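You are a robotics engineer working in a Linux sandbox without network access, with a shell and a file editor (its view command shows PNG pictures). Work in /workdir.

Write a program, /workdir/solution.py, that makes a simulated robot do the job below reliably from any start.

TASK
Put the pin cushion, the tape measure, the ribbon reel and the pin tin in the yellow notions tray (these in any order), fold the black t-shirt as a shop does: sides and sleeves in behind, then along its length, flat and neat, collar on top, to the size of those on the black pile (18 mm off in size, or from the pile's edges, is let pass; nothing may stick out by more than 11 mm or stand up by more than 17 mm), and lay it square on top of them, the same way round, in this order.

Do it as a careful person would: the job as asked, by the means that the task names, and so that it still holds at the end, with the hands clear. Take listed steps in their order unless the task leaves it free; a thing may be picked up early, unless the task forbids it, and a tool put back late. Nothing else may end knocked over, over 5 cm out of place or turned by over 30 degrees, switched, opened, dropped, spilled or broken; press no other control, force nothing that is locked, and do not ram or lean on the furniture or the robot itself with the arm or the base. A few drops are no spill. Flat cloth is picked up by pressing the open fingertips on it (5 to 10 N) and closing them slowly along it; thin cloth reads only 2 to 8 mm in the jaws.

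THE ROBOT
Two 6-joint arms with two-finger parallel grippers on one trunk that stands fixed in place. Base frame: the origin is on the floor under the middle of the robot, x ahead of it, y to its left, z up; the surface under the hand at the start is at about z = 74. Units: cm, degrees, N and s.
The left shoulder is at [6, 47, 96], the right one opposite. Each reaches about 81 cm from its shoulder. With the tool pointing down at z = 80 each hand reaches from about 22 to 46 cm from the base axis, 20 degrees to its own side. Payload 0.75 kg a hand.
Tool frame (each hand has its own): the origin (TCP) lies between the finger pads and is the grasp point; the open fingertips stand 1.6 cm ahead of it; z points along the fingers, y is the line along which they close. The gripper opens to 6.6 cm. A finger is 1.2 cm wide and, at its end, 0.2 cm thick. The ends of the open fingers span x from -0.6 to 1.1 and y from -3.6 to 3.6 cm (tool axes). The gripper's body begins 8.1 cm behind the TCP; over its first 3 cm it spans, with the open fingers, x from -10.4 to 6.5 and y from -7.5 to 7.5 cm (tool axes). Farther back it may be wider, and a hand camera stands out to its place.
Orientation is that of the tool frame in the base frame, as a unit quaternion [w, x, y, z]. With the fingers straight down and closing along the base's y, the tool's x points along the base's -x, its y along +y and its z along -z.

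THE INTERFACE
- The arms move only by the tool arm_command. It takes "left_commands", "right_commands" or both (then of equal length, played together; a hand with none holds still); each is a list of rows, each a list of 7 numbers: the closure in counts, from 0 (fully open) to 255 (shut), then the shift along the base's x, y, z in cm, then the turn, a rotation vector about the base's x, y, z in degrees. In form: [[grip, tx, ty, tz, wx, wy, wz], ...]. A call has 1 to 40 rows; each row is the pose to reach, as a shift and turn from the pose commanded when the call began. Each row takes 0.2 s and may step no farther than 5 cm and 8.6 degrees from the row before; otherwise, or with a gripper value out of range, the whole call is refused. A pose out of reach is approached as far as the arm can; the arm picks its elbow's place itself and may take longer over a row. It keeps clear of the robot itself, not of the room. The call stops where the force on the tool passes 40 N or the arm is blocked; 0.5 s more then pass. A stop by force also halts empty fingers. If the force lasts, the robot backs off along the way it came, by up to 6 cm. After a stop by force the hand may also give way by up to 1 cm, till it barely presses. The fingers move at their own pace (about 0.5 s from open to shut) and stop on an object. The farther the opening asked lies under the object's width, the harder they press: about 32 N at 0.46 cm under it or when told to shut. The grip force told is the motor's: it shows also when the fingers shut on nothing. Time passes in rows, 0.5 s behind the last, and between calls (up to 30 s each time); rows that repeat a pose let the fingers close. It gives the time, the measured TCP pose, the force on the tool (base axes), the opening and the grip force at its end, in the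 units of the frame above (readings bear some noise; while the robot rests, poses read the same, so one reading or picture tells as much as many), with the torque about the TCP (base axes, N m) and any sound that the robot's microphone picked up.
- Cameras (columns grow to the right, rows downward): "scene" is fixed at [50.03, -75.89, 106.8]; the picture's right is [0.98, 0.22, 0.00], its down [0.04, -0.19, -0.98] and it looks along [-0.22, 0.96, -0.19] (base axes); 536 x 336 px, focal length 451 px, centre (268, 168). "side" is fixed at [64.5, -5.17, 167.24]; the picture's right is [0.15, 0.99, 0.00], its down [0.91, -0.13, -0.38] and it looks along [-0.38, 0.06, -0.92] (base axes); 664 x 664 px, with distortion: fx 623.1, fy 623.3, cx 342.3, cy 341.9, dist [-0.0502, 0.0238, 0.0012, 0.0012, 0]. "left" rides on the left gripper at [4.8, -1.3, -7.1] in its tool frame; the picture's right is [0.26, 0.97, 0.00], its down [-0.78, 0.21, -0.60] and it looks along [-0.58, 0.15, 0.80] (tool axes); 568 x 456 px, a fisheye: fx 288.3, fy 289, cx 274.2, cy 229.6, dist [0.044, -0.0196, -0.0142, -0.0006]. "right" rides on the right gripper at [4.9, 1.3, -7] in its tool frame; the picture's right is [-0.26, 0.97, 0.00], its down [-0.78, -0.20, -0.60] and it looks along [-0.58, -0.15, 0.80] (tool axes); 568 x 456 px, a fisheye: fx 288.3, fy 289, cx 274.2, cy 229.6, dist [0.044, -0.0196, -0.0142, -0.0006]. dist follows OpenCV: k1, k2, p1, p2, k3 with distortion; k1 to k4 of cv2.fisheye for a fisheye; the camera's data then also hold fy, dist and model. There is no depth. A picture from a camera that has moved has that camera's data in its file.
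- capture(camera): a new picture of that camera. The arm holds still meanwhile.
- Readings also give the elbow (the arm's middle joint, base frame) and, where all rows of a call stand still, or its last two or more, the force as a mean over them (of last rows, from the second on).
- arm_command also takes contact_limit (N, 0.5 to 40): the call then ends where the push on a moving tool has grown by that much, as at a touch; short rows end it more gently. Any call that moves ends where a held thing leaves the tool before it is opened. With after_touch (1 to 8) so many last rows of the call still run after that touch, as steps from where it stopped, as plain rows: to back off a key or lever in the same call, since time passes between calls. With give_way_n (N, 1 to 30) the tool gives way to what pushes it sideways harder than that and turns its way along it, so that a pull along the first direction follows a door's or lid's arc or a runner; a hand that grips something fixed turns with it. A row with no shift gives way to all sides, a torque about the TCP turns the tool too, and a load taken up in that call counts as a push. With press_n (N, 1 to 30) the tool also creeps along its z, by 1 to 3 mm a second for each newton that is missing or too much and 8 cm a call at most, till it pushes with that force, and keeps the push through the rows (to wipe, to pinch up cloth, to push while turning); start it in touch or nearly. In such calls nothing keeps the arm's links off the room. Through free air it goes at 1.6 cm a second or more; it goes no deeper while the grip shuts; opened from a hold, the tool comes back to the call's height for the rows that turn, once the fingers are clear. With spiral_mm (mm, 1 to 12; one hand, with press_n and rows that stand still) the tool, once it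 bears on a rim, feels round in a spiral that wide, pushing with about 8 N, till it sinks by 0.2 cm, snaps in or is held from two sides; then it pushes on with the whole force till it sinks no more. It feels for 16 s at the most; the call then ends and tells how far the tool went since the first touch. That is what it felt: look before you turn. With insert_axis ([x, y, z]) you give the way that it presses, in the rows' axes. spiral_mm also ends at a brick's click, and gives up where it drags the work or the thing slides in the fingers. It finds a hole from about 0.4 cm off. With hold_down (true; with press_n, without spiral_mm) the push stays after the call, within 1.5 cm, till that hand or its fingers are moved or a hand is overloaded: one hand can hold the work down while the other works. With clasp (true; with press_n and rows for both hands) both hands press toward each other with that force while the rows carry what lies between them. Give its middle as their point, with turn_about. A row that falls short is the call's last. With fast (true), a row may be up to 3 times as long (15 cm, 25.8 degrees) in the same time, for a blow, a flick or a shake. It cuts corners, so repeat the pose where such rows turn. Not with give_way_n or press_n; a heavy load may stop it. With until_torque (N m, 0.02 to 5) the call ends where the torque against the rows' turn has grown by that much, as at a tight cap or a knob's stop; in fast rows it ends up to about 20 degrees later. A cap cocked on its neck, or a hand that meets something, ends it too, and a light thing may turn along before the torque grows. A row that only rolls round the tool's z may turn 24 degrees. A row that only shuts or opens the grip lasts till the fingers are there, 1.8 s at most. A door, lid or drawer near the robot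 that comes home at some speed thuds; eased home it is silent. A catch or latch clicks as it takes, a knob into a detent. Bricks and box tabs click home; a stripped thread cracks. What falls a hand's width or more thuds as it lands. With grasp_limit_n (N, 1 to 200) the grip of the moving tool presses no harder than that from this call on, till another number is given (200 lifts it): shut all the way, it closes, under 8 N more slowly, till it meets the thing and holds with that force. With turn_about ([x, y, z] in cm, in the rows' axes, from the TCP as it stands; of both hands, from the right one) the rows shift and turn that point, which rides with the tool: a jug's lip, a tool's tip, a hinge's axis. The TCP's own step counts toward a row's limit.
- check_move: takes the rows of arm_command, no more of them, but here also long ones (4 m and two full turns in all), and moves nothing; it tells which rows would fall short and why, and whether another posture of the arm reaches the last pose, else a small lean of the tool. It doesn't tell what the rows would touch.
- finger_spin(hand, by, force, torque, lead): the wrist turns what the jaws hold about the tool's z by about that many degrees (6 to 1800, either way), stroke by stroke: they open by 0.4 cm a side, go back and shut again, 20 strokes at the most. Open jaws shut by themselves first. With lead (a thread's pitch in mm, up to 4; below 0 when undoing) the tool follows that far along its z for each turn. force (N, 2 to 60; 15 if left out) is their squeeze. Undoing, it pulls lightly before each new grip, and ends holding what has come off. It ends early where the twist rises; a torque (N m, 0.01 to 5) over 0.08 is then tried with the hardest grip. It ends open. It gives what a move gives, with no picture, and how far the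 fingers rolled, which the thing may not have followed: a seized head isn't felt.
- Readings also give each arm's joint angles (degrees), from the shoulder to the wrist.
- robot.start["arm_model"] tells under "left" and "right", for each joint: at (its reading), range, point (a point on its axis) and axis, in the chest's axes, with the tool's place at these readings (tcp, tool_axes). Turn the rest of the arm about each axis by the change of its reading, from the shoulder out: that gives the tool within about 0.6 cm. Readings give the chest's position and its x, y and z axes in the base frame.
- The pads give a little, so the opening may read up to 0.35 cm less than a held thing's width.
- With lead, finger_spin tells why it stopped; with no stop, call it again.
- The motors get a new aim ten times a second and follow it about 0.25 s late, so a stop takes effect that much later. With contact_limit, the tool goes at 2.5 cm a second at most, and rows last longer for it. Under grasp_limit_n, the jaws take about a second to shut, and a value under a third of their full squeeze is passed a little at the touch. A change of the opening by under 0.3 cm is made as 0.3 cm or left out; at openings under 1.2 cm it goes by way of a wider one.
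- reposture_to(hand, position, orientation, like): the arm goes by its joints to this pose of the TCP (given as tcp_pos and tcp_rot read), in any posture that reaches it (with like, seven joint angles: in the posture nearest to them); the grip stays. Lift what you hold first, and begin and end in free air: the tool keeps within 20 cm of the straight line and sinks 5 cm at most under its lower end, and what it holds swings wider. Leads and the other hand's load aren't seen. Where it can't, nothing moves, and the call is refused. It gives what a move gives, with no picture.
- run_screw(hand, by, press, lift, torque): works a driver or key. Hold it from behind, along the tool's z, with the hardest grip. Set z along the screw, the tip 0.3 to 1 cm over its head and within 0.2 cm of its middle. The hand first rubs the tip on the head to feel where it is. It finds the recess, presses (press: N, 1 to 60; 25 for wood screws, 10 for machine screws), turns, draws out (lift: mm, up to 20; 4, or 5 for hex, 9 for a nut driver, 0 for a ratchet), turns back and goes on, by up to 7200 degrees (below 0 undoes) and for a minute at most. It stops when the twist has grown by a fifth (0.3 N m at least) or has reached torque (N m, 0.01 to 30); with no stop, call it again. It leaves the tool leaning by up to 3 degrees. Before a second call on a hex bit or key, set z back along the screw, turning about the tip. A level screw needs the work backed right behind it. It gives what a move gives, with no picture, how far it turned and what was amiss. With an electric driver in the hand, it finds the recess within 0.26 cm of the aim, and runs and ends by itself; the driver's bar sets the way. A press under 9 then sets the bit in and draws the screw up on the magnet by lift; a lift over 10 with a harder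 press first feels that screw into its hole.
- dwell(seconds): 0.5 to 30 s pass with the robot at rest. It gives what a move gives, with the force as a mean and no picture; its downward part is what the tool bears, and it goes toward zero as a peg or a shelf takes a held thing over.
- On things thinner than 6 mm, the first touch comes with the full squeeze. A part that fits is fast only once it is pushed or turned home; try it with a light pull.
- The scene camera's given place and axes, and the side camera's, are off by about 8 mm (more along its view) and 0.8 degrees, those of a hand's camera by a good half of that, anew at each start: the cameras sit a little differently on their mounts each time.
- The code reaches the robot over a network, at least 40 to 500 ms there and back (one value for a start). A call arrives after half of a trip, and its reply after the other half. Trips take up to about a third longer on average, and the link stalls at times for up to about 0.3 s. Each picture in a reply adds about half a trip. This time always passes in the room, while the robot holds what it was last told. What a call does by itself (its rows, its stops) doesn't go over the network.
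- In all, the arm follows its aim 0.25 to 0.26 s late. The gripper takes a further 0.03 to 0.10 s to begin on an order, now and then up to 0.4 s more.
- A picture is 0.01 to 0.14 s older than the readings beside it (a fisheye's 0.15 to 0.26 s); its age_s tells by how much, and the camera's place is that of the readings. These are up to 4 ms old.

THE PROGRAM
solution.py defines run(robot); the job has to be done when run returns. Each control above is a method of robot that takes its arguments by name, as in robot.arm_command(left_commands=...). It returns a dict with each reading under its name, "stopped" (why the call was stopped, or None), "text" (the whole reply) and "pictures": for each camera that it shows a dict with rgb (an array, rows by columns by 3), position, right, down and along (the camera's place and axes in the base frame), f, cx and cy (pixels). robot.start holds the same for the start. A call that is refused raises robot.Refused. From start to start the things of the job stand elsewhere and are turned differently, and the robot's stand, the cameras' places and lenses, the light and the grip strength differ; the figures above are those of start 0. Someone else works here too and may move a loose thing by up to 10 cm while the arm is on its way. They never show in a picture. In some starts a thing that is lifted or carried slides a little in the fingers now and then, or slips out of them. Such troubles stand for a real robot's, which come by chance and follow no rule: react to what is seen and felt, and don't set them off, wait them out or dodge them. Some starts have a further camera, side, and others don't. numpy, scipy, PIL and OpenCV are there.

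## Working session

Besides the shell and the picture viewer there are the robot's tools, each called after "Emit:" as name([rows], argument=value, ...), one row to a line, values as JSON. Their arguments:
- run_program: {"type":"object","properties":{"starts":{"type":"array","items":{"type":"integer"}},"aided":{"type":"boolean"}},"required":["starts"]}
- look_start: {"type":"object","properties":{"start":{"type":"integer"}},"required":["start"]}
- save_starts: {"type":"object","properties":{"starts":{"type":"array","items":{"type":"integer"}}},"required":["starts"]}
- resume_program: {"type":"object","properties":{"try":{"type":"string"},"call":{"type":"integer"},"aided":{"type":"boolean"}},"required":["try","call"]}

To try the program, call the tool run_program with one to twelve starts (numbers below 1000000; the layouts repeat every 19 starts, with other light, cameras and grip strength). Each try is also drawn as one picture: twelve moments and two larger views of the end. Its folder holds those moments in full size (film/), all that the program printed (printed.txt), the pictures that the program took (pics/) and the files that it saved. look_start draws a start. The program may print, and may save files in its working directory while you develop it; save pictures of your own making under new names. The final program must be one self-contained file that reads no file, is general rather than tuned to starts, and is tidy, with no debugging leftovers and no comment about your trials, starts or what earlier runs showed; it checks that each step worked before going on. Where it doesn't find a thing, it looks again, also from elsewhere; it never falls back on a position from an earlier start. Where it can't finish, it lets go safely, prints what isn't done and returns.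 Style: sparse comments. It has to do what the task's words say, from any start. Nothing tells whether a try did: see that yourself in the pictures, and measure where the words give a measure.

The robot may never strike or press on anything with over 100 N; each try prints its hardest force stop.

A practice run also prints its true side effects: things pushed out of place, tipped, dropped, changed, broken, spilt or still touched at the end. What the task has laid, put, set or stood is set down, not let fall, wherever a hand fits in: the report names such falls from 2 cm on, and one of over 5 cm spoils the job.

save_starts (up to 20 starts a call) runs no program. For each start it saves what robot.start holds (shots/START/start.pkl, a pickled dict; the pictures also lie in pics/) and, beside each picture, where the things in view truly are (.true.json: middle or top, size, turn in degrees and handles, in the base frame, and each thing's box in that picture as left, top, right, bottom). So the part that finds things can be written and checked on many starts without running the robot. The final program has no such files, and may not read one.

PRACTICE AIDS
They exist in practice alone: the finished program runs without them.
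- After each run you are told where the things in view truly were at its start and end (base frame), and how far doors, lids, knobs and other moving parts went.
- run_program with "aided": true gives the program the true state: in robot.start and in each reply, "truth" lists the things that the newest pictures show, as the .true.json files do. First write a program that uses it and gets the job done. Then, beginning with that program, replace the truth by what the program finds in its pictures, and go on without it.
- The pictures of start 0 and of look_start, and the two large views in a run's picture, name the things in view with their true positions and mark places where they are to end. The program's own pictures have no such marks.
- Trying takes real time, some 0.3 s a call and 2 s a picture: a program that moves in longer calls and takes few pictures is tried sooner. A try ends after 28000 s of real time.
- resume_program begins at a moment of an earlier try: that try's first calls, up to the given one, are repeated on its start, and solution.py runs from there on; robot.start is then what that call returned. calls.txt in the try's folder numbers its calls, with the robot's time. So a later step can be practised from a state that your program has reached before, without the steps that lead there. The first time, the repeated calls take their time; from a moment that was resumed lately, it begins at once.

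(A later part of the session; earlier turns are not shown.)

```bash
cd /workdir; wc -l dev/*.py; cat dev/build.sh; cat dev/e_fold.py
```

```text
     2 dev/_resume.py
   125 dev/_var.py
   310 dev/a_motion.py
   226 dev/b_vision.py
    58 dev/base0.py
   273 dev/c_notions.py
    65 dev/cal.py
    27 dev/cal2.py
    59 dev/cal3.py
    38 dev/cal4.py
    45 dev/cal5.py
    39 dev/cam.py
   221 dev/d_a_pile.py
   187 dev/d_cloth.py
   209 dev/d_spread.py
   106 dev/dbg.py
   365 dev/e_fold.py
    49 dev/exp1.py
    82 dev/exp10.py
    26 dev/exp11.py
    45 dev/exp12.py
    34 dev/exp13.py
    40 dev/exp14.py
    30 dev/exp15.py
    21 dev/exp16.py
    20 dev/exp17.py
     9 dev/exp18.py
    29 dev/exp19.py
    23 dev/exp2.py
    22 dev/exp20.py
    42 dev/exp21.py
    19 dev/exp22.py
    16 dev/exp23.py
    23 dev/exp24.py
    12 dev/exp25.py
    16 dev/exp26.py
   111 dev/exp27.py
    33 dev/exp28.py
    20 dev/exp29.py
    19 dev/exp3.py
    25 dev/exp4.py
    19 dev/exp5.py
    28 dev/exp6.py
    60 dev/exp7.py
    21 dev/exp8.py
    38 dev/exp9.py
    39 dev/f_main.py
    51 dev/lib10.py
   178 dev/old_motion.py
    17 dev/resume.py
    28 dev/tex.py
  3600 total
#!/bin/sh
cd /workdir/dev
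cat a_motion.py b_vision.py c_notions.py $(ls d_*.py e_*.py f_*.py 2>/dev/null) dbg.py "$@" > ../solution.py
python -m py_compile ../solution.py


# ---------------------------------------------------------------- folding

FOLDED, STRIP = np.array([23.3, 20.6]), 19.8
PATIENCE = 850.0


def inward(hand, yaw, tilt=24):
    """Closing along the heading yaw and leaning off the other hand, so that the two fit side by side."""
    return tool(yaw - 90 * SIDE[hand], tilt)


class Folder(Spreader):

    def pat(self, pats, z=TABLE):
        """pats: {hand: [(xy, rot)]}. Presses the open fingertips down there to set the creases."""
        for spots in zip(*pats.values()):
            paths = {}
            for h, (xy, rot) in zip(pats, spots):
                lowest = np.abs(leaning(h, at(xy, z), rot).as_matrix()[2, :2]) @ [0.9, 2.5]
                paths[h] = [(at(xy, z + lowest + dz), rot, counts(5.0)) for dz in (5.5, 1.5, -0.3, -0.3, 5.5)]
            if not self.arms.move(paths):
                self.arms.move({h: [(at(self.arms.aim[h][0], z + 6), None, None)] for h in pats})

    def outline_frame(self, size):
        """Frame in the middle of the oblong silhouette, with its length and its width."""
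        chart = self.chart
        core = chart.grown(chart.grown(self.mask, -2), 2)
        middle, angle, *_ = chart.box(core)
        pose, size = fit_rectangle(outline(chart, self.mask)[None], (*middle, angle), np.array(size), 3.0)
        frame = Frame(pose, pose[2])
        ahead = frame.local(chart.xy[self.mask])[:, 0]
        return Frame(frame.place((ahead.max() + ahead.min()) / 2, 0), pose[2]), np.ptp(ahead) + chart.cell, size[1] + chart.cell

    def end_of(self, frame, left, sign):
        """How far ahead (sign 1) or back (sign -1) the silhouette reaches on a line along the frame."""
        points = frame.local(self.chart.xy[self.mask])
        return sign * (np.max(sign * points[np.abs(points[:, 1] - left) < 0.7, 0], initial=-99) + self.chart.cell / 2)

    def side_of(self, frame, ahead, sign):
        """How far to the left (sign 1) or the right (sign -1) the silhouette reaches, for each step along the frame."""
        points = frame.local(self.chart.xy[self.mask])
        return np.array([np.max(sign * points[np.abs(points[:, 0] - a) < 0.5, 1], initial=0) for a in ahead]) + self.chart.cell / 2

    def flip(self, hand, tip, frame, across, ahead=None, closing=None):
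        """Pegs a tip of the silhouette and lays it over in a low arc, as a mirror at across / 2 from the frame's axis would."""
        arms, s = self.arms, SIDE[hand]
        into = self.corner(tip)[1]
        rot = level_tool(hand, tip, (into if closing is None else closing) + 90)
        if not self.pegs({hand: (tip, into, rot)}, 2.0):
            return
        start, yaw = arms.aim[hand][0][:2], yaw_of(rot)
        here = frame.local(start)
        goal = frame.place(here[0] if ahead is None else ahead, s * min(across - s * here[1], s * here[1] - 2))
        turn, lean = np.clip(wrap(2 * (frame.yaw - yaw)), -90, 90), 0 if ahead is None else 15
        low = 1.3 + np.clip(2 * (distance(hand, goal) - 70.5), 0, 4)
        arc = [(at(start + a * (goal - start), TABLE + 0.27 * norm(goal - start) * (1 - abs(2 * a - 1) ** 1.6) + low * min(1, 4 * a)),
                tool(yaw + a * turn, lean * a, frame.yaw + 90 * s), None) for a in np.linspace(0, 1, 9)[1:]]
        self.bear({hand: arc}, [hand], slack=6, step=3)
        self.let_go([hand], 2.5)

    def fold_sleeves(self, frame):
        """Returns the frame between the collar's tips, with both sleeves laid over the back."""
        goal = Frame((np.clip(64.5, self.near + 35, self.near + 40.5), 0), 0)
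        for _ in range(3):
            if norm(frame.origin - goal.origin) > 2:
                step = Frame((max(goal.origin[0], frame.origin[0] - 7), 0), 0)
                self.shove(frame, step, max(self.near + 4, 32) - step.origin[0], 12)
                self.survey()
                frame = self.fit_shape() or step
        for h, s in SIDE.items():
            for _ in range(3):
                self.flip(h, self.extreme(turned([0.25, s], frame.yaw)), frame, STRIP + 0.1)
                self.survey()
                side = self.side_of(frame, np.arange(-4, -19, -1), s)
                log("SIDES", side[::2].round(1))
                if side.max() < STRIP / 2 + 1.7:
                    break
            else:
                raise Slip("a sleeve would not stay folded in")
        return frame

    def fold_sides(self, frame):
        """Slides the hem onto the table and lays its corners over."""
        goal = Frame((max(self.near + 2.5, 28) + LENGTH, 0), 0)
        for _ in range(3):
            self.shove(frame, goal, 63.5 - goal.origin[0], 8, 0.7)
            self.survey()
            frame = Frame(goal.place(self.end_of(goal, 0, 1) + 1.3, 0), 0)
            log("AHEAD", frame.origin - goal.origin)
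            if frame.origin[0] > goal.origin[0] - 4:
                break
        back = self.end_of(goal, 0, -1)
        levels = np.r_[back + np.arange(43, 24, -2), back + 5]
        left, right = self.side_of(goal, levels, 1), self.side_of(goal, levels, -1)
        slope, middle = np.polyfit(levels - back, (left - right) / 2, 1, w=np.r_[np.ones(10), 2.0 * (left[-1] + right[-1] > 28)])
        frame = Frame(goal.place(back, middle), np.degrees(np.arctan(slope)))
        log("HEM", frame.origin, frame.yaw, left[-1], right[-1])
        for h, s in SIDE.items():
            for _ in range(3):
                tip = self.extreme(turned([-0.4, s], frame.yaw))
                log("CORNER", h, frame.local(tip))
                if s * frame.local(tip)[1] > STRIP / 2 + 1.5:
                    self.flip(h, tip, frame, STRIP - 1.1, 0.9, frame.yaw - 75 * s)
                    self.survey()

    def fold_lengthwise(self):
        frame, length, width = self.outline_frame((46, STRIP))
        sides = np.array([self.side_of(frame, np.arange(19, -22, -2), s) for s in (1, -1)])
        lefts = {h: s * (width / 2 - 2.2) for h, s in SIDE.items()}
        hem = {h: self.end_of(frame, lefts[h], -1) for h in HANDS}
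        log("STRIP", frame.origin, frame.yaw, length, width, hem, sides[:, ::2].round(1))
        side_shot(self.arms)
        if length < LENGTH - 4 or abs(width - STRIP) > 2 or np.abs(sides - width / 2).max() > 2:
            raise Slip("the sides are not folded in straight")
        if not self.pegs({h: (frame.place(hem[h], lefts[h]), frame.yaw, inward(h, frame.yaw)) for h in HANDS}, 2.0):
            raise Slip("the hem could not be pinched")
        line = Frame(frame.place((24 - frame.origin[0]) / along(frame.yaw)[0], 0), frame.yaw)
        top = length / 2 - np.mean(list(hem.values())) - 10.5
        self.carry(lefts, [(line, 2.5, 5), (line, -1, 20), (line, 0.3 * top, 20), (line, top - 12, 14)], rest=2)
        line, top = self.collar_end(line, top)
        self.carry(lefts, [(line, top - 7.2, 9), (line, top - 2.4, 4), (line, top - 0.3, 1.8)], slack=2.5, step=2)
        self.lay_down(HANDS, line.yaw)

    def carry(self, lefts, points, step=3.0, **options):
        """Moves both hands side by side through points (frame, ahead, height over the table)."""
        self.bear({h: [(at(f.place(ahead, lefts[h]), TABLE + z), inward(h, f.yaw), None) for f, ahead, z in points]
                   for h in HANDS}, step=step, **options)

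    def collar_end(self, line, top):
        """Looks past the held hem: the line through the middle of the shoulders, and how far along it the collar ends."""
        chart = Chart(top - 6, top + 6, -15, 15, 0.2)
        window = Chart(0, 1, 0, 1, 0.2)
        window.xy, window.x = line.origin + turned(chart.xy, line.yaw), chart.x
        black = np.ones(chart.x.shape, bool)
        for h in HANDS:
            colour, seen = self.eyes.picture(h).top(window, TABLE + 0.5)
            black &= dark(colour) | ~seen
        points = chart.xy[chart.blobs(chart.grown(chart.grown(black, -0.2), 0.2), 1)[0]]
        end = points[:, 0].max()
        band = points[np.abs(points[:, 0] - end + 3.8) < 0.6, 1]
        log("COLLAR end", top, end, band.min(), band.max(), line.place(end, (band.min() + band.max()) / 2))
        if abs(end - top) > 5 or not 17 < np.ptp(band) < 24:
            return line, top
        return Frame(line.place(0, (band.min() + band.max()) / 2), line.yaw), end

    def bundle(self):
        """Frame, length and width of the folded shirt on the table."""
        self.survey()
        frame, length, width = self.outline_frame((24, FOLDED[1]))
        widest = np.abs(frame.local(self.chart.xy[self.mask])[:, 1]).max()
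        log("BUNDLE", frame.origin, frame.yaw, length, width, widest)
        side_shot(self.arms)
        if not 21 < length < 28 or abs(width - FOLDED[1]) > 2.2 or widest > width / 2 + 2:
            raise Slip("the shirt is not folded to size")
        return frame, length, width

    def twist(self, spot, by):
        """Turns the folded shirt under the left hand's open fingertips."""
        yaw = radial("left", spot) - by / 2
        self.arms.bear_on({"left": [(at(spot, TABLE + z), tool(yaw), OPEN) for z in (6, 2.5, 0.8)]}, 4.5)
        self.arms.move({"left": [(None, tool(yaw + a), None) for a in np.linspace(0, by, 5)[1:]]
                        + [(at(spot, TABLE + z), None, None) for z in (3, 8)]}, step=2.5, turn=6)

    def turn_round(self):
        """Sets the creases, twists the folded shirt half round under one hand, and slides it away to make room for the pile."""
        frame, length, width = self.bundle()
        self.pat({h: [(frame.place(a, s * (width / 2 - 1.3)), inward(h, frame.yaw)) for a in (length / 2 - 4.5, length / 2 - 13.5)]
                  for h, s in SIDE.items()})
        self.arms.rest("right")
        spot = np.array([max(self.near + 12, 44), 7.0])
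        rot = level_tool("left", frame.origin, radial("left", frame.origin))
        sunk = self.arms.bear_on({"left": [(at(frame.origin, TABLE + z), rot, OPEN) for z in (8, 3, 0.9)]}, 3.3)["left"]
        self.arms.move({"left": [(at(spot, TABLE + z), rot, None) for z in (0.8 - sunk, 3, 5)]}, step=2.5)
        turn = 180 - frame.yaw
        for _ in range(3):
            if abs(turn) > 20:
                self.twist(spot, 1.05 * turn)
                frame = self.bundle()[0]
                spot, turn = frame.origin, wrap(-frame.yaw - 45, 180) + 45
        goal = Frame((np.clip(67, *(self.pile.station[0] + [28, 29])), 0), 0)
        for _ in range(3):
            if frame.origin[0] < goal.origin[0] - 4 or abs(frame.yaw) > 10:
                self.shove(frame, goal, 62 - goal.origin[0], 7.7, 0.9)
                frame, *size = self.bundle()
        self.pile.beside = frame.origin, frame.yaw, np.array(size) / 2
        self.arms.rest("left")

    def fold(self):
        """Folds the shirt, beginning anew where a step fails."""
        while self.arms.reply["time_s"] < PATIENCE:
            try:
                log("STEP")
                if frame := self.advance():
                    log("FLAT")
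                    self.fold_sides(self.fold_sleeves(frame))
                    self.fold_lengthwise()
                    return self.turn_round()
            except Slip as slip:
                log("SLIP", slip)
                if not any(map(self.holds, HANDS)):
                    self.arms.withdraw()
        raise Trouble("the shirt could not be folded neatly")


# ---------------------------------------------------------------- onto the pile

BITE, TRAILING = 3.6, (0.6, 0.4)


def edge_on(hand, yaw, pitch, dip):
    """Fingers pointing at the other hand and dipping, then turned over about the line between the hands."""
    return Rot.from_euler("yz", [pitch, yaw], degrees=True) * tool(0, 90 - dip, -90 * SIDE[hand])


class Stacker(Folder):

    def scoop(self, frame, ahead, press, thickness):
        """Slips a finger under each side of the folded shirt and shuts on it; returns the pitch that the reach demands.

        The jaws' opening tells whether they have all its layers; if not, they let go and None is returned.
        """
        down, shut, opening, dip = {}, {}, 6.4, 56
        sides = {h: self.side_of(frame, [ahead], s)[0] for h, s in SIDE.items()}
        lag = min(range(0, -31, -3), key=lambda pitch: sum(
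            Posture(h, at(frame.place(ahead, s * (sides[h] - BITE)), TABLE), edge_on(h, frame.yaw, pitch, dip)).lack()
            for h, s in SIDE.items()))
        for h, s in SIDE.items():
            rot = edge_on(h, frame.yaw, lag, dip)
            closing = rot.apply([0, -s, 0])

            def pose(inside, width, dz):
                xy = frame.place(ahead, s * (sides[h] - inside))
                return at(xy, pressing(h, xy, rot) + dz) + width / 2 * closing, rot, counts(width)

            down[h] = [pose(-1, opening, dz) for dz in (7, 2, 0.5, -press)]
            shut[h] = [pose(k * (BITE + 1) - 1, (1 - k) * opening, 0.8 * max(k - 0.35, 0) - press) for k in np.linspace(0, 1, 7)[1:]]
        if self.grasp(down, shut, False, 7.5) and min(map(self.arms.width, HANDS)) > thickness:
            return lag
        log("TAKE missed", [self.arms.width(h) for h in HANDS])
        self.let_go(HANDS, opening)

    def take_bundle(self):
        """Takes the folded shirt by both sides of its open end, farther from that end if a layer is missed."""
        for inset, press, thickness in ((4.8, 0, 0.42), (5.6, -0.15, 0.4), (6.4, 0.15, 0.35), (6.4, 0, 0.3)):
            frame, length, width = self.bundle()
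            lag = self.scoop(frame, inset - length / 2, press, thickness)
            if lag is not None:
                grips = np.array([frame.local(self.arms.aim[h][0][:2]) for h in HANDS])
                log("TAKE", lag, grips, [self.arms.width(h) for h in HANDS])
                return Frame(frame.place(*grips.mean(0)), frame.yaw), np.ptp(grips[:, 1]) / 2, lag, width, inset
        raise Slip("the folded shirt could not be taken up")

    def turn_over(self, half, points, **options):
        """Moves both hands, twice half apart, through points (frame, ahead, height over the table, pitch, dip)."""
        self.bear({h: [(at(f.place(ahead, s * half), TABLE + z), edge_on(h, f.yaw, pitch, dip), None)
                       for f, ahead, z, pitch, dip in points] for h, s in SIDE.items()}, lean=False, **options)

    def lay_on_pile(self):
        """Hangs the folded shirt taut from its open end and lays it on the pile fold first, which turns it face up."""
        pile, arms = self.pile, self.arms
        frame, half, lag, width, inset = self.take_bundle()
        square = Frame(pile.top(), pile.top()[2])
        goal, end = Frame(square.place(*TRAILING), square.yaw), FOLDED[0] / 2
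        top, high = pile.height, pile.height + FOLDED[0] + 1.6 - inset
        log("TOP", pile.top(), pile.mark)
        pile.beside = None
        try:
            self.turn_over(half, [(frame, -1.5, 5, lag + 8, 40)], step=3)
            self.turn_over(width / 2 - 0.2, [(frame, -3.5, 12, lag + 35, 18)], step=3, rest=2)
            half = norm(arms.tip("left") - arms.tip("right")) / 2 + 0.1
            log("TAUT", width / 2 - 0.2, half)
            self.turn_over(half, [(frame, -4.5, 20, lag + 62, 3), (frame, -5, high + 3, 75, 0),
                                  (goal, -end - 0.4, high + 3, 80, 12)], step=3, rest=3)
            side_shot(arms, "scene")
            self.turn_over(half, [(goal, -end - 0.4, high, 85, 12), (goal, 2.1 - end, high - 2.5, 95, 10),
                                  (goal, end - inset - 4.5, top + 5.5, 150 + lag, -12),
                                  (goal, end - inset + 0.8, top + 1.5, 175 + lag, -25)], slack=2.5, step=2)
        except Slip:
            arms.move({h: [(at(arms.aim[h][0], TABLE + 14), None, None)] for h in HANDS}, lean=False)
            raise
        finally:
            self.slip_out(goal.yaw)
        return square

    def slip_out(self, yaw):
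        """Opens the fingers, draws them out sideways and turns the hands back."""
        paths = {}
        for h, s in SIDE.items():
            tip, rot = self.arms.aim[h]
            up, back = rot.apply([0, 1.0, 0]), -rot.apply([0, 0, 1.0])
            up *= np.sign(up[2])
            paths[h] = [(tip + 1.3 * up + far * back, None, counts(2.6)) for far in (0, 5)] + [(tip + 8 * back + 8 * UP, None, None)]
            paths[h] += [(None, tool(yaw, 45, yaw - 90 * s) * Rot.from_euler("z", s * roll, degrees=True), None) for roll in (-100, 0)]
        self.arms.move(paths, lean=False, step=2.5)

    def smooth(self, goal):
        """Pats the shirt on the pile flat, from its middle out to its sides."""
        z, last = TABLE + self.pile.height - 0.2, max(-9.7, self.near - 0.5 - goal.origin[0])
        flanks = {h: [(goal.place(a, 5.5 * s), tool(goal.yaw - 90 * s)) for a in (-5, 1)] for h, s in SIDE.items()}
        self.arms.rest("left")
        self.pat({"right": [(goal.place(a, 0), tool(goal.yaw)) for a in (6.5, 2, -2, -6, last)] + flanks["right"]}, z)
        self.arms.rest("right")
        self.pat({"left": flanks["left"]}, z)
        self.pat({h: [(goal.place(a, 8 * s), inward(h, goal.yaw)) for a in (-7.2, 4.8, -1.2)] for h, s in SIDE.items()}, z)
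        self.arms.rest("left")

    def inspect(self, goal):
        """The size of the shirt's outline on the pile; it has to lie there square and face up."""
        edge, patch, raised = self.pile.sight()
        edge = raised(edge, self.pile.height + 1.1)
        pose, size = fit_rectangle(edge[None], (*goal.origin, goal.yaw), FOLDED, 3.0)
        out = off_square(edge, pose[:2], pose[2], size / 2).max()
        log("ONPILE", goal.local(pose[:2]), pose[2] - goal.yaw, size, out, len(patch) and goal.local(raised(patch, self.pile.height + 2).mean(0)))
        side_shot(self.arms)
        side_shot(self.arms, "scene")
        collar_away = len(patch) and goal.local(raised(patch, self.pile.height + 2).mean(0))[0] < 0
        askew = norm(pose[:2] - goal.origin) > 2 or abs(pose[2] - goal.yaw) > 6.5
        if askew or not collar_away or np.abs(size - FOLDED).max() > 3 or out > 2:
            raise Slip("the shirt does not lie neatly on the pile")
        return size

    def take_off(self):
        """Gets the shirt into the left hand, from on the pile or beside it, and holds it out of the pile's way."""
        arms, pile = self.arms, self.pile
        arms.withdraw()
        for _ in range(3):
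            middle = pile.pose[:2]
            if not self.gather({"left": (middle, level_tool("left", middle, 0))}, pile.height):
                self.let_go(["left"])
                self.survey()
                edge = outline(self.chart, self.mask)
                crowded = 3 * np.maximum(6 - off_square(edge, middle, pile.pose[2], pile.size / 2), 0)
                tips = {h: edge[np.argmin(np.linalg.norm(edge - SHOULDER[h][:2], axis=1) + crowded)] for h in HANDS}
                hand = "left" if distance("left", tips["left"]) < 67 else "right"
                arms.rest(other(hand))
                if self.pinch({hand: self.corner(tips[hand], 2.5)}) and hand == "right":
                    arms.move({hand: [(arms.aim[hand][0] + 35 * UP, None, None), (at(middle, TABLE + 35), None, None),
                                      (at(middle, TABLE + pile.height + 5), None, None)]})
            if self.holds("left"):
                arms.move({"left": [(at(arms.aim["left"][0], 128), None, None), ((42, 22, 130), tool(-30, 50), None)]})
                pile.beside = None
                return
            arms.withdraw()
        raise Trouble("the shirt could not be taken up anew")

    def stack(self):
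        """Folds the shirt and lays it on the pile; if it does not land well, it is taken off and folded anew."""
        pile = self.pile
        while True:
            self.fold()
            pile.fetch()
            try:
                goal = self.lay_on_pile()
                self.smooth(goal)
                return pile.topped(self.inspect(goal))
            except Slip as slip:
                log("SLIP", slip)
                if self.arms.reply["time_s"] > PATIENCE:
                    pile.topped(FOLDED)
                    raise
            self.take_off()
            pile.measure()
            pile.slide(pile.home, np.array([4, 4, 16]))
```

```bash
cd /workdir; cat dev/a_motion.py
```

```text
"""Clears the notions into their tray, folds the black t-shirt and lays it on the pile.

Poses are those of the fingertips, in the base frame, in cm and degrees.
"""
from itertools import combinations, product

import cv2
import numpy as np
from scipy import ndimage
from scipy.optimize import least_squares
from scipy.spatial.transform import Rotation as Rot

HANDS = ("left", "right")
SIDE = {"left": 1.0, "right": -1.0}
SHOULDER = {h: np.array([6.0, 47.0 * SIDE[h], 96.0]) for h in HANDS}
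UPPER_ARM, FOREARM, HAND, TIP, JAWS = 30.58, 30.0, 20.0, 1.6, 6.6
SOFTNESS = np.array([0, 0.025, 0.009, 0.1, 0.04, 0])
FRICTION = np.array([0.05, 0.8, 0.35, 0.2, 0.2, 0.1])
OPEN, SHUT, EMPTY = 0.0, 255.0, 0.075
STILL = (None, None, None)
TABLE = 74.0
UP = np.array([0.0, 0.0, 1.0])
SQUARE = np.array([[1, 1], [1, -1], [-1, -1], [-1, 1]])
DOWN = Rot.from_matrix(np.diag([-1.0, 1.0, -1.0]))


class Trouble(Exception):
    """A step that could not be done."""


# ---------------------------------------------------------------- geometry

def norm(v):
    return float(np.linalg.norm(v))


def unit(v):
    return np.asarray(v, float) / (norm(v) + 1e-12)


def heading(v):
    return float(np.degrees(np.arctan2(v[1], v[0])))


def along(angle):
    return np.stack([np.cos(np.radians(angle)), np.sin(np.radians(angle))], -1)


def turned(points, angle):
    c, s = along(angle)
    return np.asarray(points, float) @ np.array([[c, s], [-s, c]])


def wrap(angle, period=360.0):
    return (angle + period / 2) % period - period / 2


def at(xy, z):
    return np.array([xy[0], xy[1], z], float)


def other(hand):
    return HANDS[1 - HANDS.index(hand)]


def radial(hand, p):
    return heading(np.asarray(p)[:2] - SHOULDER[hand][:2])


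def distance(hand, p):
    return norm(np.asarray(p)[:2] - SHOULDER[hand][:2])


def swing(toward, tilt):
    c, s = along(toward)
    return Rot.from_rotvec(np.radians(tilt) * np.array([s, -c, 0.0]))


def tool(yaw=0.0, tilt=0.0, toward=None):
    """Fingers down and closing across the heading yaw, then swung by tilt toward a heading."""
    return swing(yaw if toward is None else toward, tilt) * Rot.from_euler("z", yaw, degrees=True) * DOWN


def counts(width):
    return float(np.clip(SHUT * (1 - width / JAWS), OPEN, SHUT))


# ---------------------------------------------------------------- arms

class Posture:
    """The arm's joints for a fingertip pose; spare is the reach left over."""

    def __init__(self, hand, tip, rot):
        x, y, z = rot.as_matrix().T
        shoulder, wrist = SHOULDER[hand], tip - (HAND + TIP) * z
        w = wrist - shoulder
        r, d = np.hypot(w[0], w[1]), norm(w)
        lowest = np.radians(81.0)
        if np.arctan2(r, w[2]) > lowest:
            spare = FOREARM - np.hypot(max(r - UPPER_ARM * np.sin(lowest), 0.0), w[2] - UPPER_ARM * np.cos(lowest))
        else:
            spare = UPPER_ARM + FOREARM - d
        self.spare = min(spare, d - 14.0)
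        cos = min((UPPER_ARM ** 2 + d * d - FOREARM ** 2) / (2 * UPPER_ARM * d), 1.0)
        upper = np.arctan2(r, w[2]) - np.arccos(cos)
        out, side = np.array([w[0], w[1], 0.0]) / r, np.array([-w[1], w[0], 0.0]) / r
        elbow = shoulder + UPPER_ARM * (np.sin(upper) * out + np.cos(upper) * UP)
        fore = unit(wrist - elbow)
        under = fore[2] * out - (fore @ out) * UP
        twist = np.arctan2(z @ side, z @ under)
        hinge = np.cos(twist) * side - np.sin(twist) * under
        roll = np.arctan2(hinge @ x, hinge @ y)
        bend = np.arccos(fore[2]) - upper
        self.angles = np.degrees([np.arctan2(w[1], w[0]), upper, bend, twist, np.arccos(np.clip(fore @ z, -1, 1)), roll])
        self.axes = np.array([UP, side, side, fore, hinge, z])
        self.pivots = np.array([shoulder, shoulder, elbow, wrist, wrist, wrist])
        self.tip, self.rot = tip, rot

    def lack(self, margin=1.2):
        """How far the pose lies outside what the arm does with ease."""
        twist, pitch, roll = self.angles[3:]
        beyond = max(18 - pitch, pitch - 119, 0) + max(abs(twist) - 100, 0) + max(abs(roll) - 165, 0)
        return max(margin - self.spare, 0) + 0.3 * beyond

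    def response(self, point):
        """Turn and shift of a point of the hand for one degree of each joint."""
        return np.radians(self.axes.T), np.radians(np.cross(self.axes, point - self.pivots).T)

    def changed(self, by):
        """The fingertip pose after small changes of the joints."""
        turn, shift = self.response(self.tip)
        return self.tip + shift @ by, Rot.from_rotvec(turn @ by) * self.rot

    def sag(self):
        """How far the soft joints give under the hand's weight."""
        lever = self.tip - self.rot.apply([0, 0, 14.0]) - self.pivots
        return SOFTNESS * (np.cross(lever, -UP) * self.axes).sum(1)


def leaning(hand, tip, rot, margin=1.2):
    """The orientation rot, swung toward or away from the shoulder no more than the reach demands."""
    toward = radial(hand, tip)
    best, least = rot, np.inf
    for tilt in sorted(np.arange(-60.0, 100.0, 1.5), key=abs):
        swung = swing(toward, tilt) * rot
        lack = Posture(hand, tip, swung).lack(margin)
        if lack == 0:
            return swung
        if lack < least:
            best, least = swung, lack
    return best


def between(start, goal, step, turn):
    """Evenly spaced rows from start (left out) to goal, within the given shift and turn."""
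    n, turns = 1, {}
    for h, (p, r, _) in goal.items():
        turns[h] = (r * start[h][1].inv()).as_rotvec()
        shift = norm(p - start[h][0]) + TIP * norm(turns[h])
        n = max(n, int(np.ceil(shift / step)), int(np.ceil(np.degrees(norm(turns[h])) / turn)))
    return [{h: (p + s * (goal[h][0] - p), Rot.from_rotvec(s * turns[h]) * r, g + s * (goal[h][2] - g))
             for h, (p, r, g) in start.items()} for s in np.arange(1, n) / n] + [goal]


class Arms:
    """Moves the fingertips through waypoints, allowing for the joints' offsets, sag and friction."""

    def __init__(self, robot):
        self.robot = robot
        self.reply = robot.start
        self.offsets = {h: np.zeros(6) for h in HANDS}
        self.grip = {h: OPEN for h in HANDS}
        self.level, self.touches = {h: 0.0 for h in HANDS}, {h: [] for h in HANDS}
        self.aim, self.sent, self.lead, self.unsure = {}, {}, {}, set()
        for h in HANDS:
            self.take_over(h)

    def take_over(self, hand):
        """Goes on from where the hand has got to."""
        posture = Posture(hand, *self.reading(hand))
        self.aim[hand], self.sent[hand] = self.pose(hand), posture.changed(-posture.sag())
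        self.lead[hand] = np.zeros(6)
        self.unsure.add(hand)

    def pin_down(self, hand):
        """After a move through free air, what the hand misses by tells the pose that was really commanded."""
        (tip, rot), (aim, aim_rot), (sent, sent_rot) = self.pose(hand), self.aim[hand], self.sent[hand]
        self.sent[hand] = sent + tip - aim, rot * aim_rot.inv() * sent_rot
        self.unsure.remove(hand)

    def reading(self, hand):
        w, x, y, z = self.reply[hand + "_tcp_rot"]
        rot = Rot.from_quat([x, y, z, w])
        return np.array(self.reply[hand + "_tcp_pos"], float) + rot.apply([0, 0, TIP]), rot

    def pose(self, hand):
        """The reading, less what is known of its error."""
        tip, rot = Posture(hand, *self.reading(hand)).changed(self.offsets[hand])
        return tip - self.level[hand] * UP, rot

    def tip(self, hand):
        return self.pose(hand)[0]

    def width(self, hand):
        return float(self.reply[hand + "_gripper_width"])

    def force(self, hand):
        return np.array(self.reply[hand + "_force"], float)

    def move(self, paths, step=4.2, turn=7.5, rest=0, lean=True, **options):
        """paths: per hand, waypoints (tip, rot, grip), where None keeps the value before. True if all were reached."""
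        rows = [{h: (*self.aim[h], self.grip[h]) for h in paths}]
        for i in range(max(map(len, paths.values()))):
            goal = {}
            for h, path in paths.items():
                point = path[i] if i < len(path) else STILL
                p, r, g = (old if new is None else new for new, old in zip(point, rows[-1][h]))
                p = np.asarray(p, float)
                goal[h] = (p, leaning(h, p, r) if lean and (point[0] is not None or point[1] is not None) else r, g)
            for row in between(rows[-1], goal, step, turn):
                if lean and row is not goal:
                    row = {h: (p, leaning(h, p, r, 0.6), g) for h, (p, r, g) in row.items()}
                rows += between(rows[-1], row, 4.6, 8.0)
        sent = [{h: (*self.sent[h], self.grip[h]) for h in paths}]
        angles = {h: Posture(h, *self.aim[h]).angles for h in paths}
        for row in rows[1:] + rest * rows[-1:]:
            command = {}
            for h, (p, r, g) in row.items():
                posture = Posture(h, p, r)
                self.lead[h] = np.clip(self.lead[h] + wrap(posture.angles - angles[h]) / 0.3, -1, 1)
                angles[h], self.aim[h] = posture.angles, (p, r)
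                p, r = posture.changed(FRICTION * self.lead[h] - posture.sag() - self.offsets[h])
                command[h] = (p + self.level[h] * UP, r, g)
            sent += between(sent[-1], command, 4.95, 8.55)
        done = all(self.play(sent[first:first + 40], options) for first in range(1, len(sent), 40))
        for h in paths:
            if not done:
                self.take_over(h)
            elif h in self.unsure and self.aim[h][0][2] > TABLE + 9 and norm(self.aim[h][0] - rows[0][h][0]) > 4:
                self.pin_down(h)
        return done

    def play(self, rows, options):
        commands = {}
        for h in rows[0]:
            p0, r0 = self.sent[h]
            tcp0 = p0 - r0.apply([0, 0, TIP])
            commands[h + "_commands"] = [
                np.r_[g, p - r.apply([0, 0, TIP]) - tcp0, (r * r0.inv()).as_rotvec(degrees=True)].tolist()
                for p, r, g in (row[h] for row in rows)]
        self.reply = self.robot.arm_command(**commands, **options)
        done = not self.reply["stopped"] and "out of reach" not in self.reply["text"]
        for h, (p, r, self.grip[h]) in rows[-1].items():
            tip, rot = self.reading(h)
            self.sent[h] = p, r
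            done &= norm(tip - p) < 4.5 and (rot * r.inv()).magnitude() < np.radians(11)
        return done

    def go(self, hand, tip=None, rot=None, grip=None, **options):
        return self.move({hand: [(tip, rot, grip)]}, **options)

    def reach(self, hand, tip, rot=None, grip=None, within=0.35):
        """Goes to a place and makes up for what is left of the way."""
        done = self.go(hand, tip, rot, grip, step=3.0)
        miss = tip - self.tip(hand)
        if done and norm(miss) > within:
            done = self.go(hand, tip + np.clip(miss, -1, 1))
        return done

    def stiffness(self, hand):
        return 700 / distance(hand, self.aim[hand][0])

    def bear_on(self, paths, force):
        """Plays paths that end on a surface and sinks or rises till each hand bears on it lightly; returns how far each sank."""
        sunk = dict.fromkeys(paths, 0.0)
        done = self.move(paths)
        for _ in range(4):
            felt = {h: self.force(h)[2] for h in paths}
            steps = {h: (4.5 if felt[h] < force else 11 - felt[h]) / self.stiffness(h) for h in paths if not force <= felt[h] < 15}
            if done and steps:
                done = self.move({h: [(self.aim[h][0] - steps[h] * UP, None, None)] for h in steps})
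                sunk.update({h: sunk[h] + steps[h] for h in steps})
        return sunk

    def note_touch(self, hand, higher):
        """The table was felt that much higher than expected; the hand's heights follow the recent touches."""
        self.touches[hand].append(self.level[hand] + higher)
        change = float(np.clip(np.median(self.touches[hand][-7:]), -1, 1)) - self.level[hand]
        self.level[hand] += change
        self.aim[hand] = self.aim[hand][0] - change * UP, self.aim[hand][1]

    def rest(self, hand):
        """Lifts the open hand and brings it to its own side, by the joints if the straight way is barred."""
        tip, rot = np.array([34.0, 32 * SIDE[hand], 104.0]), tool()
        lifted = at(self.aim[hand][0], max(self.aim[hand][0][2], TABLE + 16))
        if not self.move({hand: [(lifted, None, None), (tip, rot, OPEN)]}):
            self.reply = self.robot.reposture_to(
                hand=hand, position=(tip + TIP * UP).tolist(), orientation=np.roll(rot.as_quat(), 1).tolist(),
                like=list(self.robot.start[hand + "_joint angles"]))
            self.take_over(hand)

    def withdraw(self):
        """Sets down whatever the hands hold and takes them clear."""
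        for h in HANDS:
            if self.grip[h] == SHUT:
                if self.width(h) > EMPTY:
                    self.go(h, at(self.aim[h][0], TABLE + 1), contact_limit=10)
                self.go(h, grip=OPEN)
        for h in sorted(HANDS, key=lambda h: -self.aim[h][0][2]):
            self.rest(h)
```

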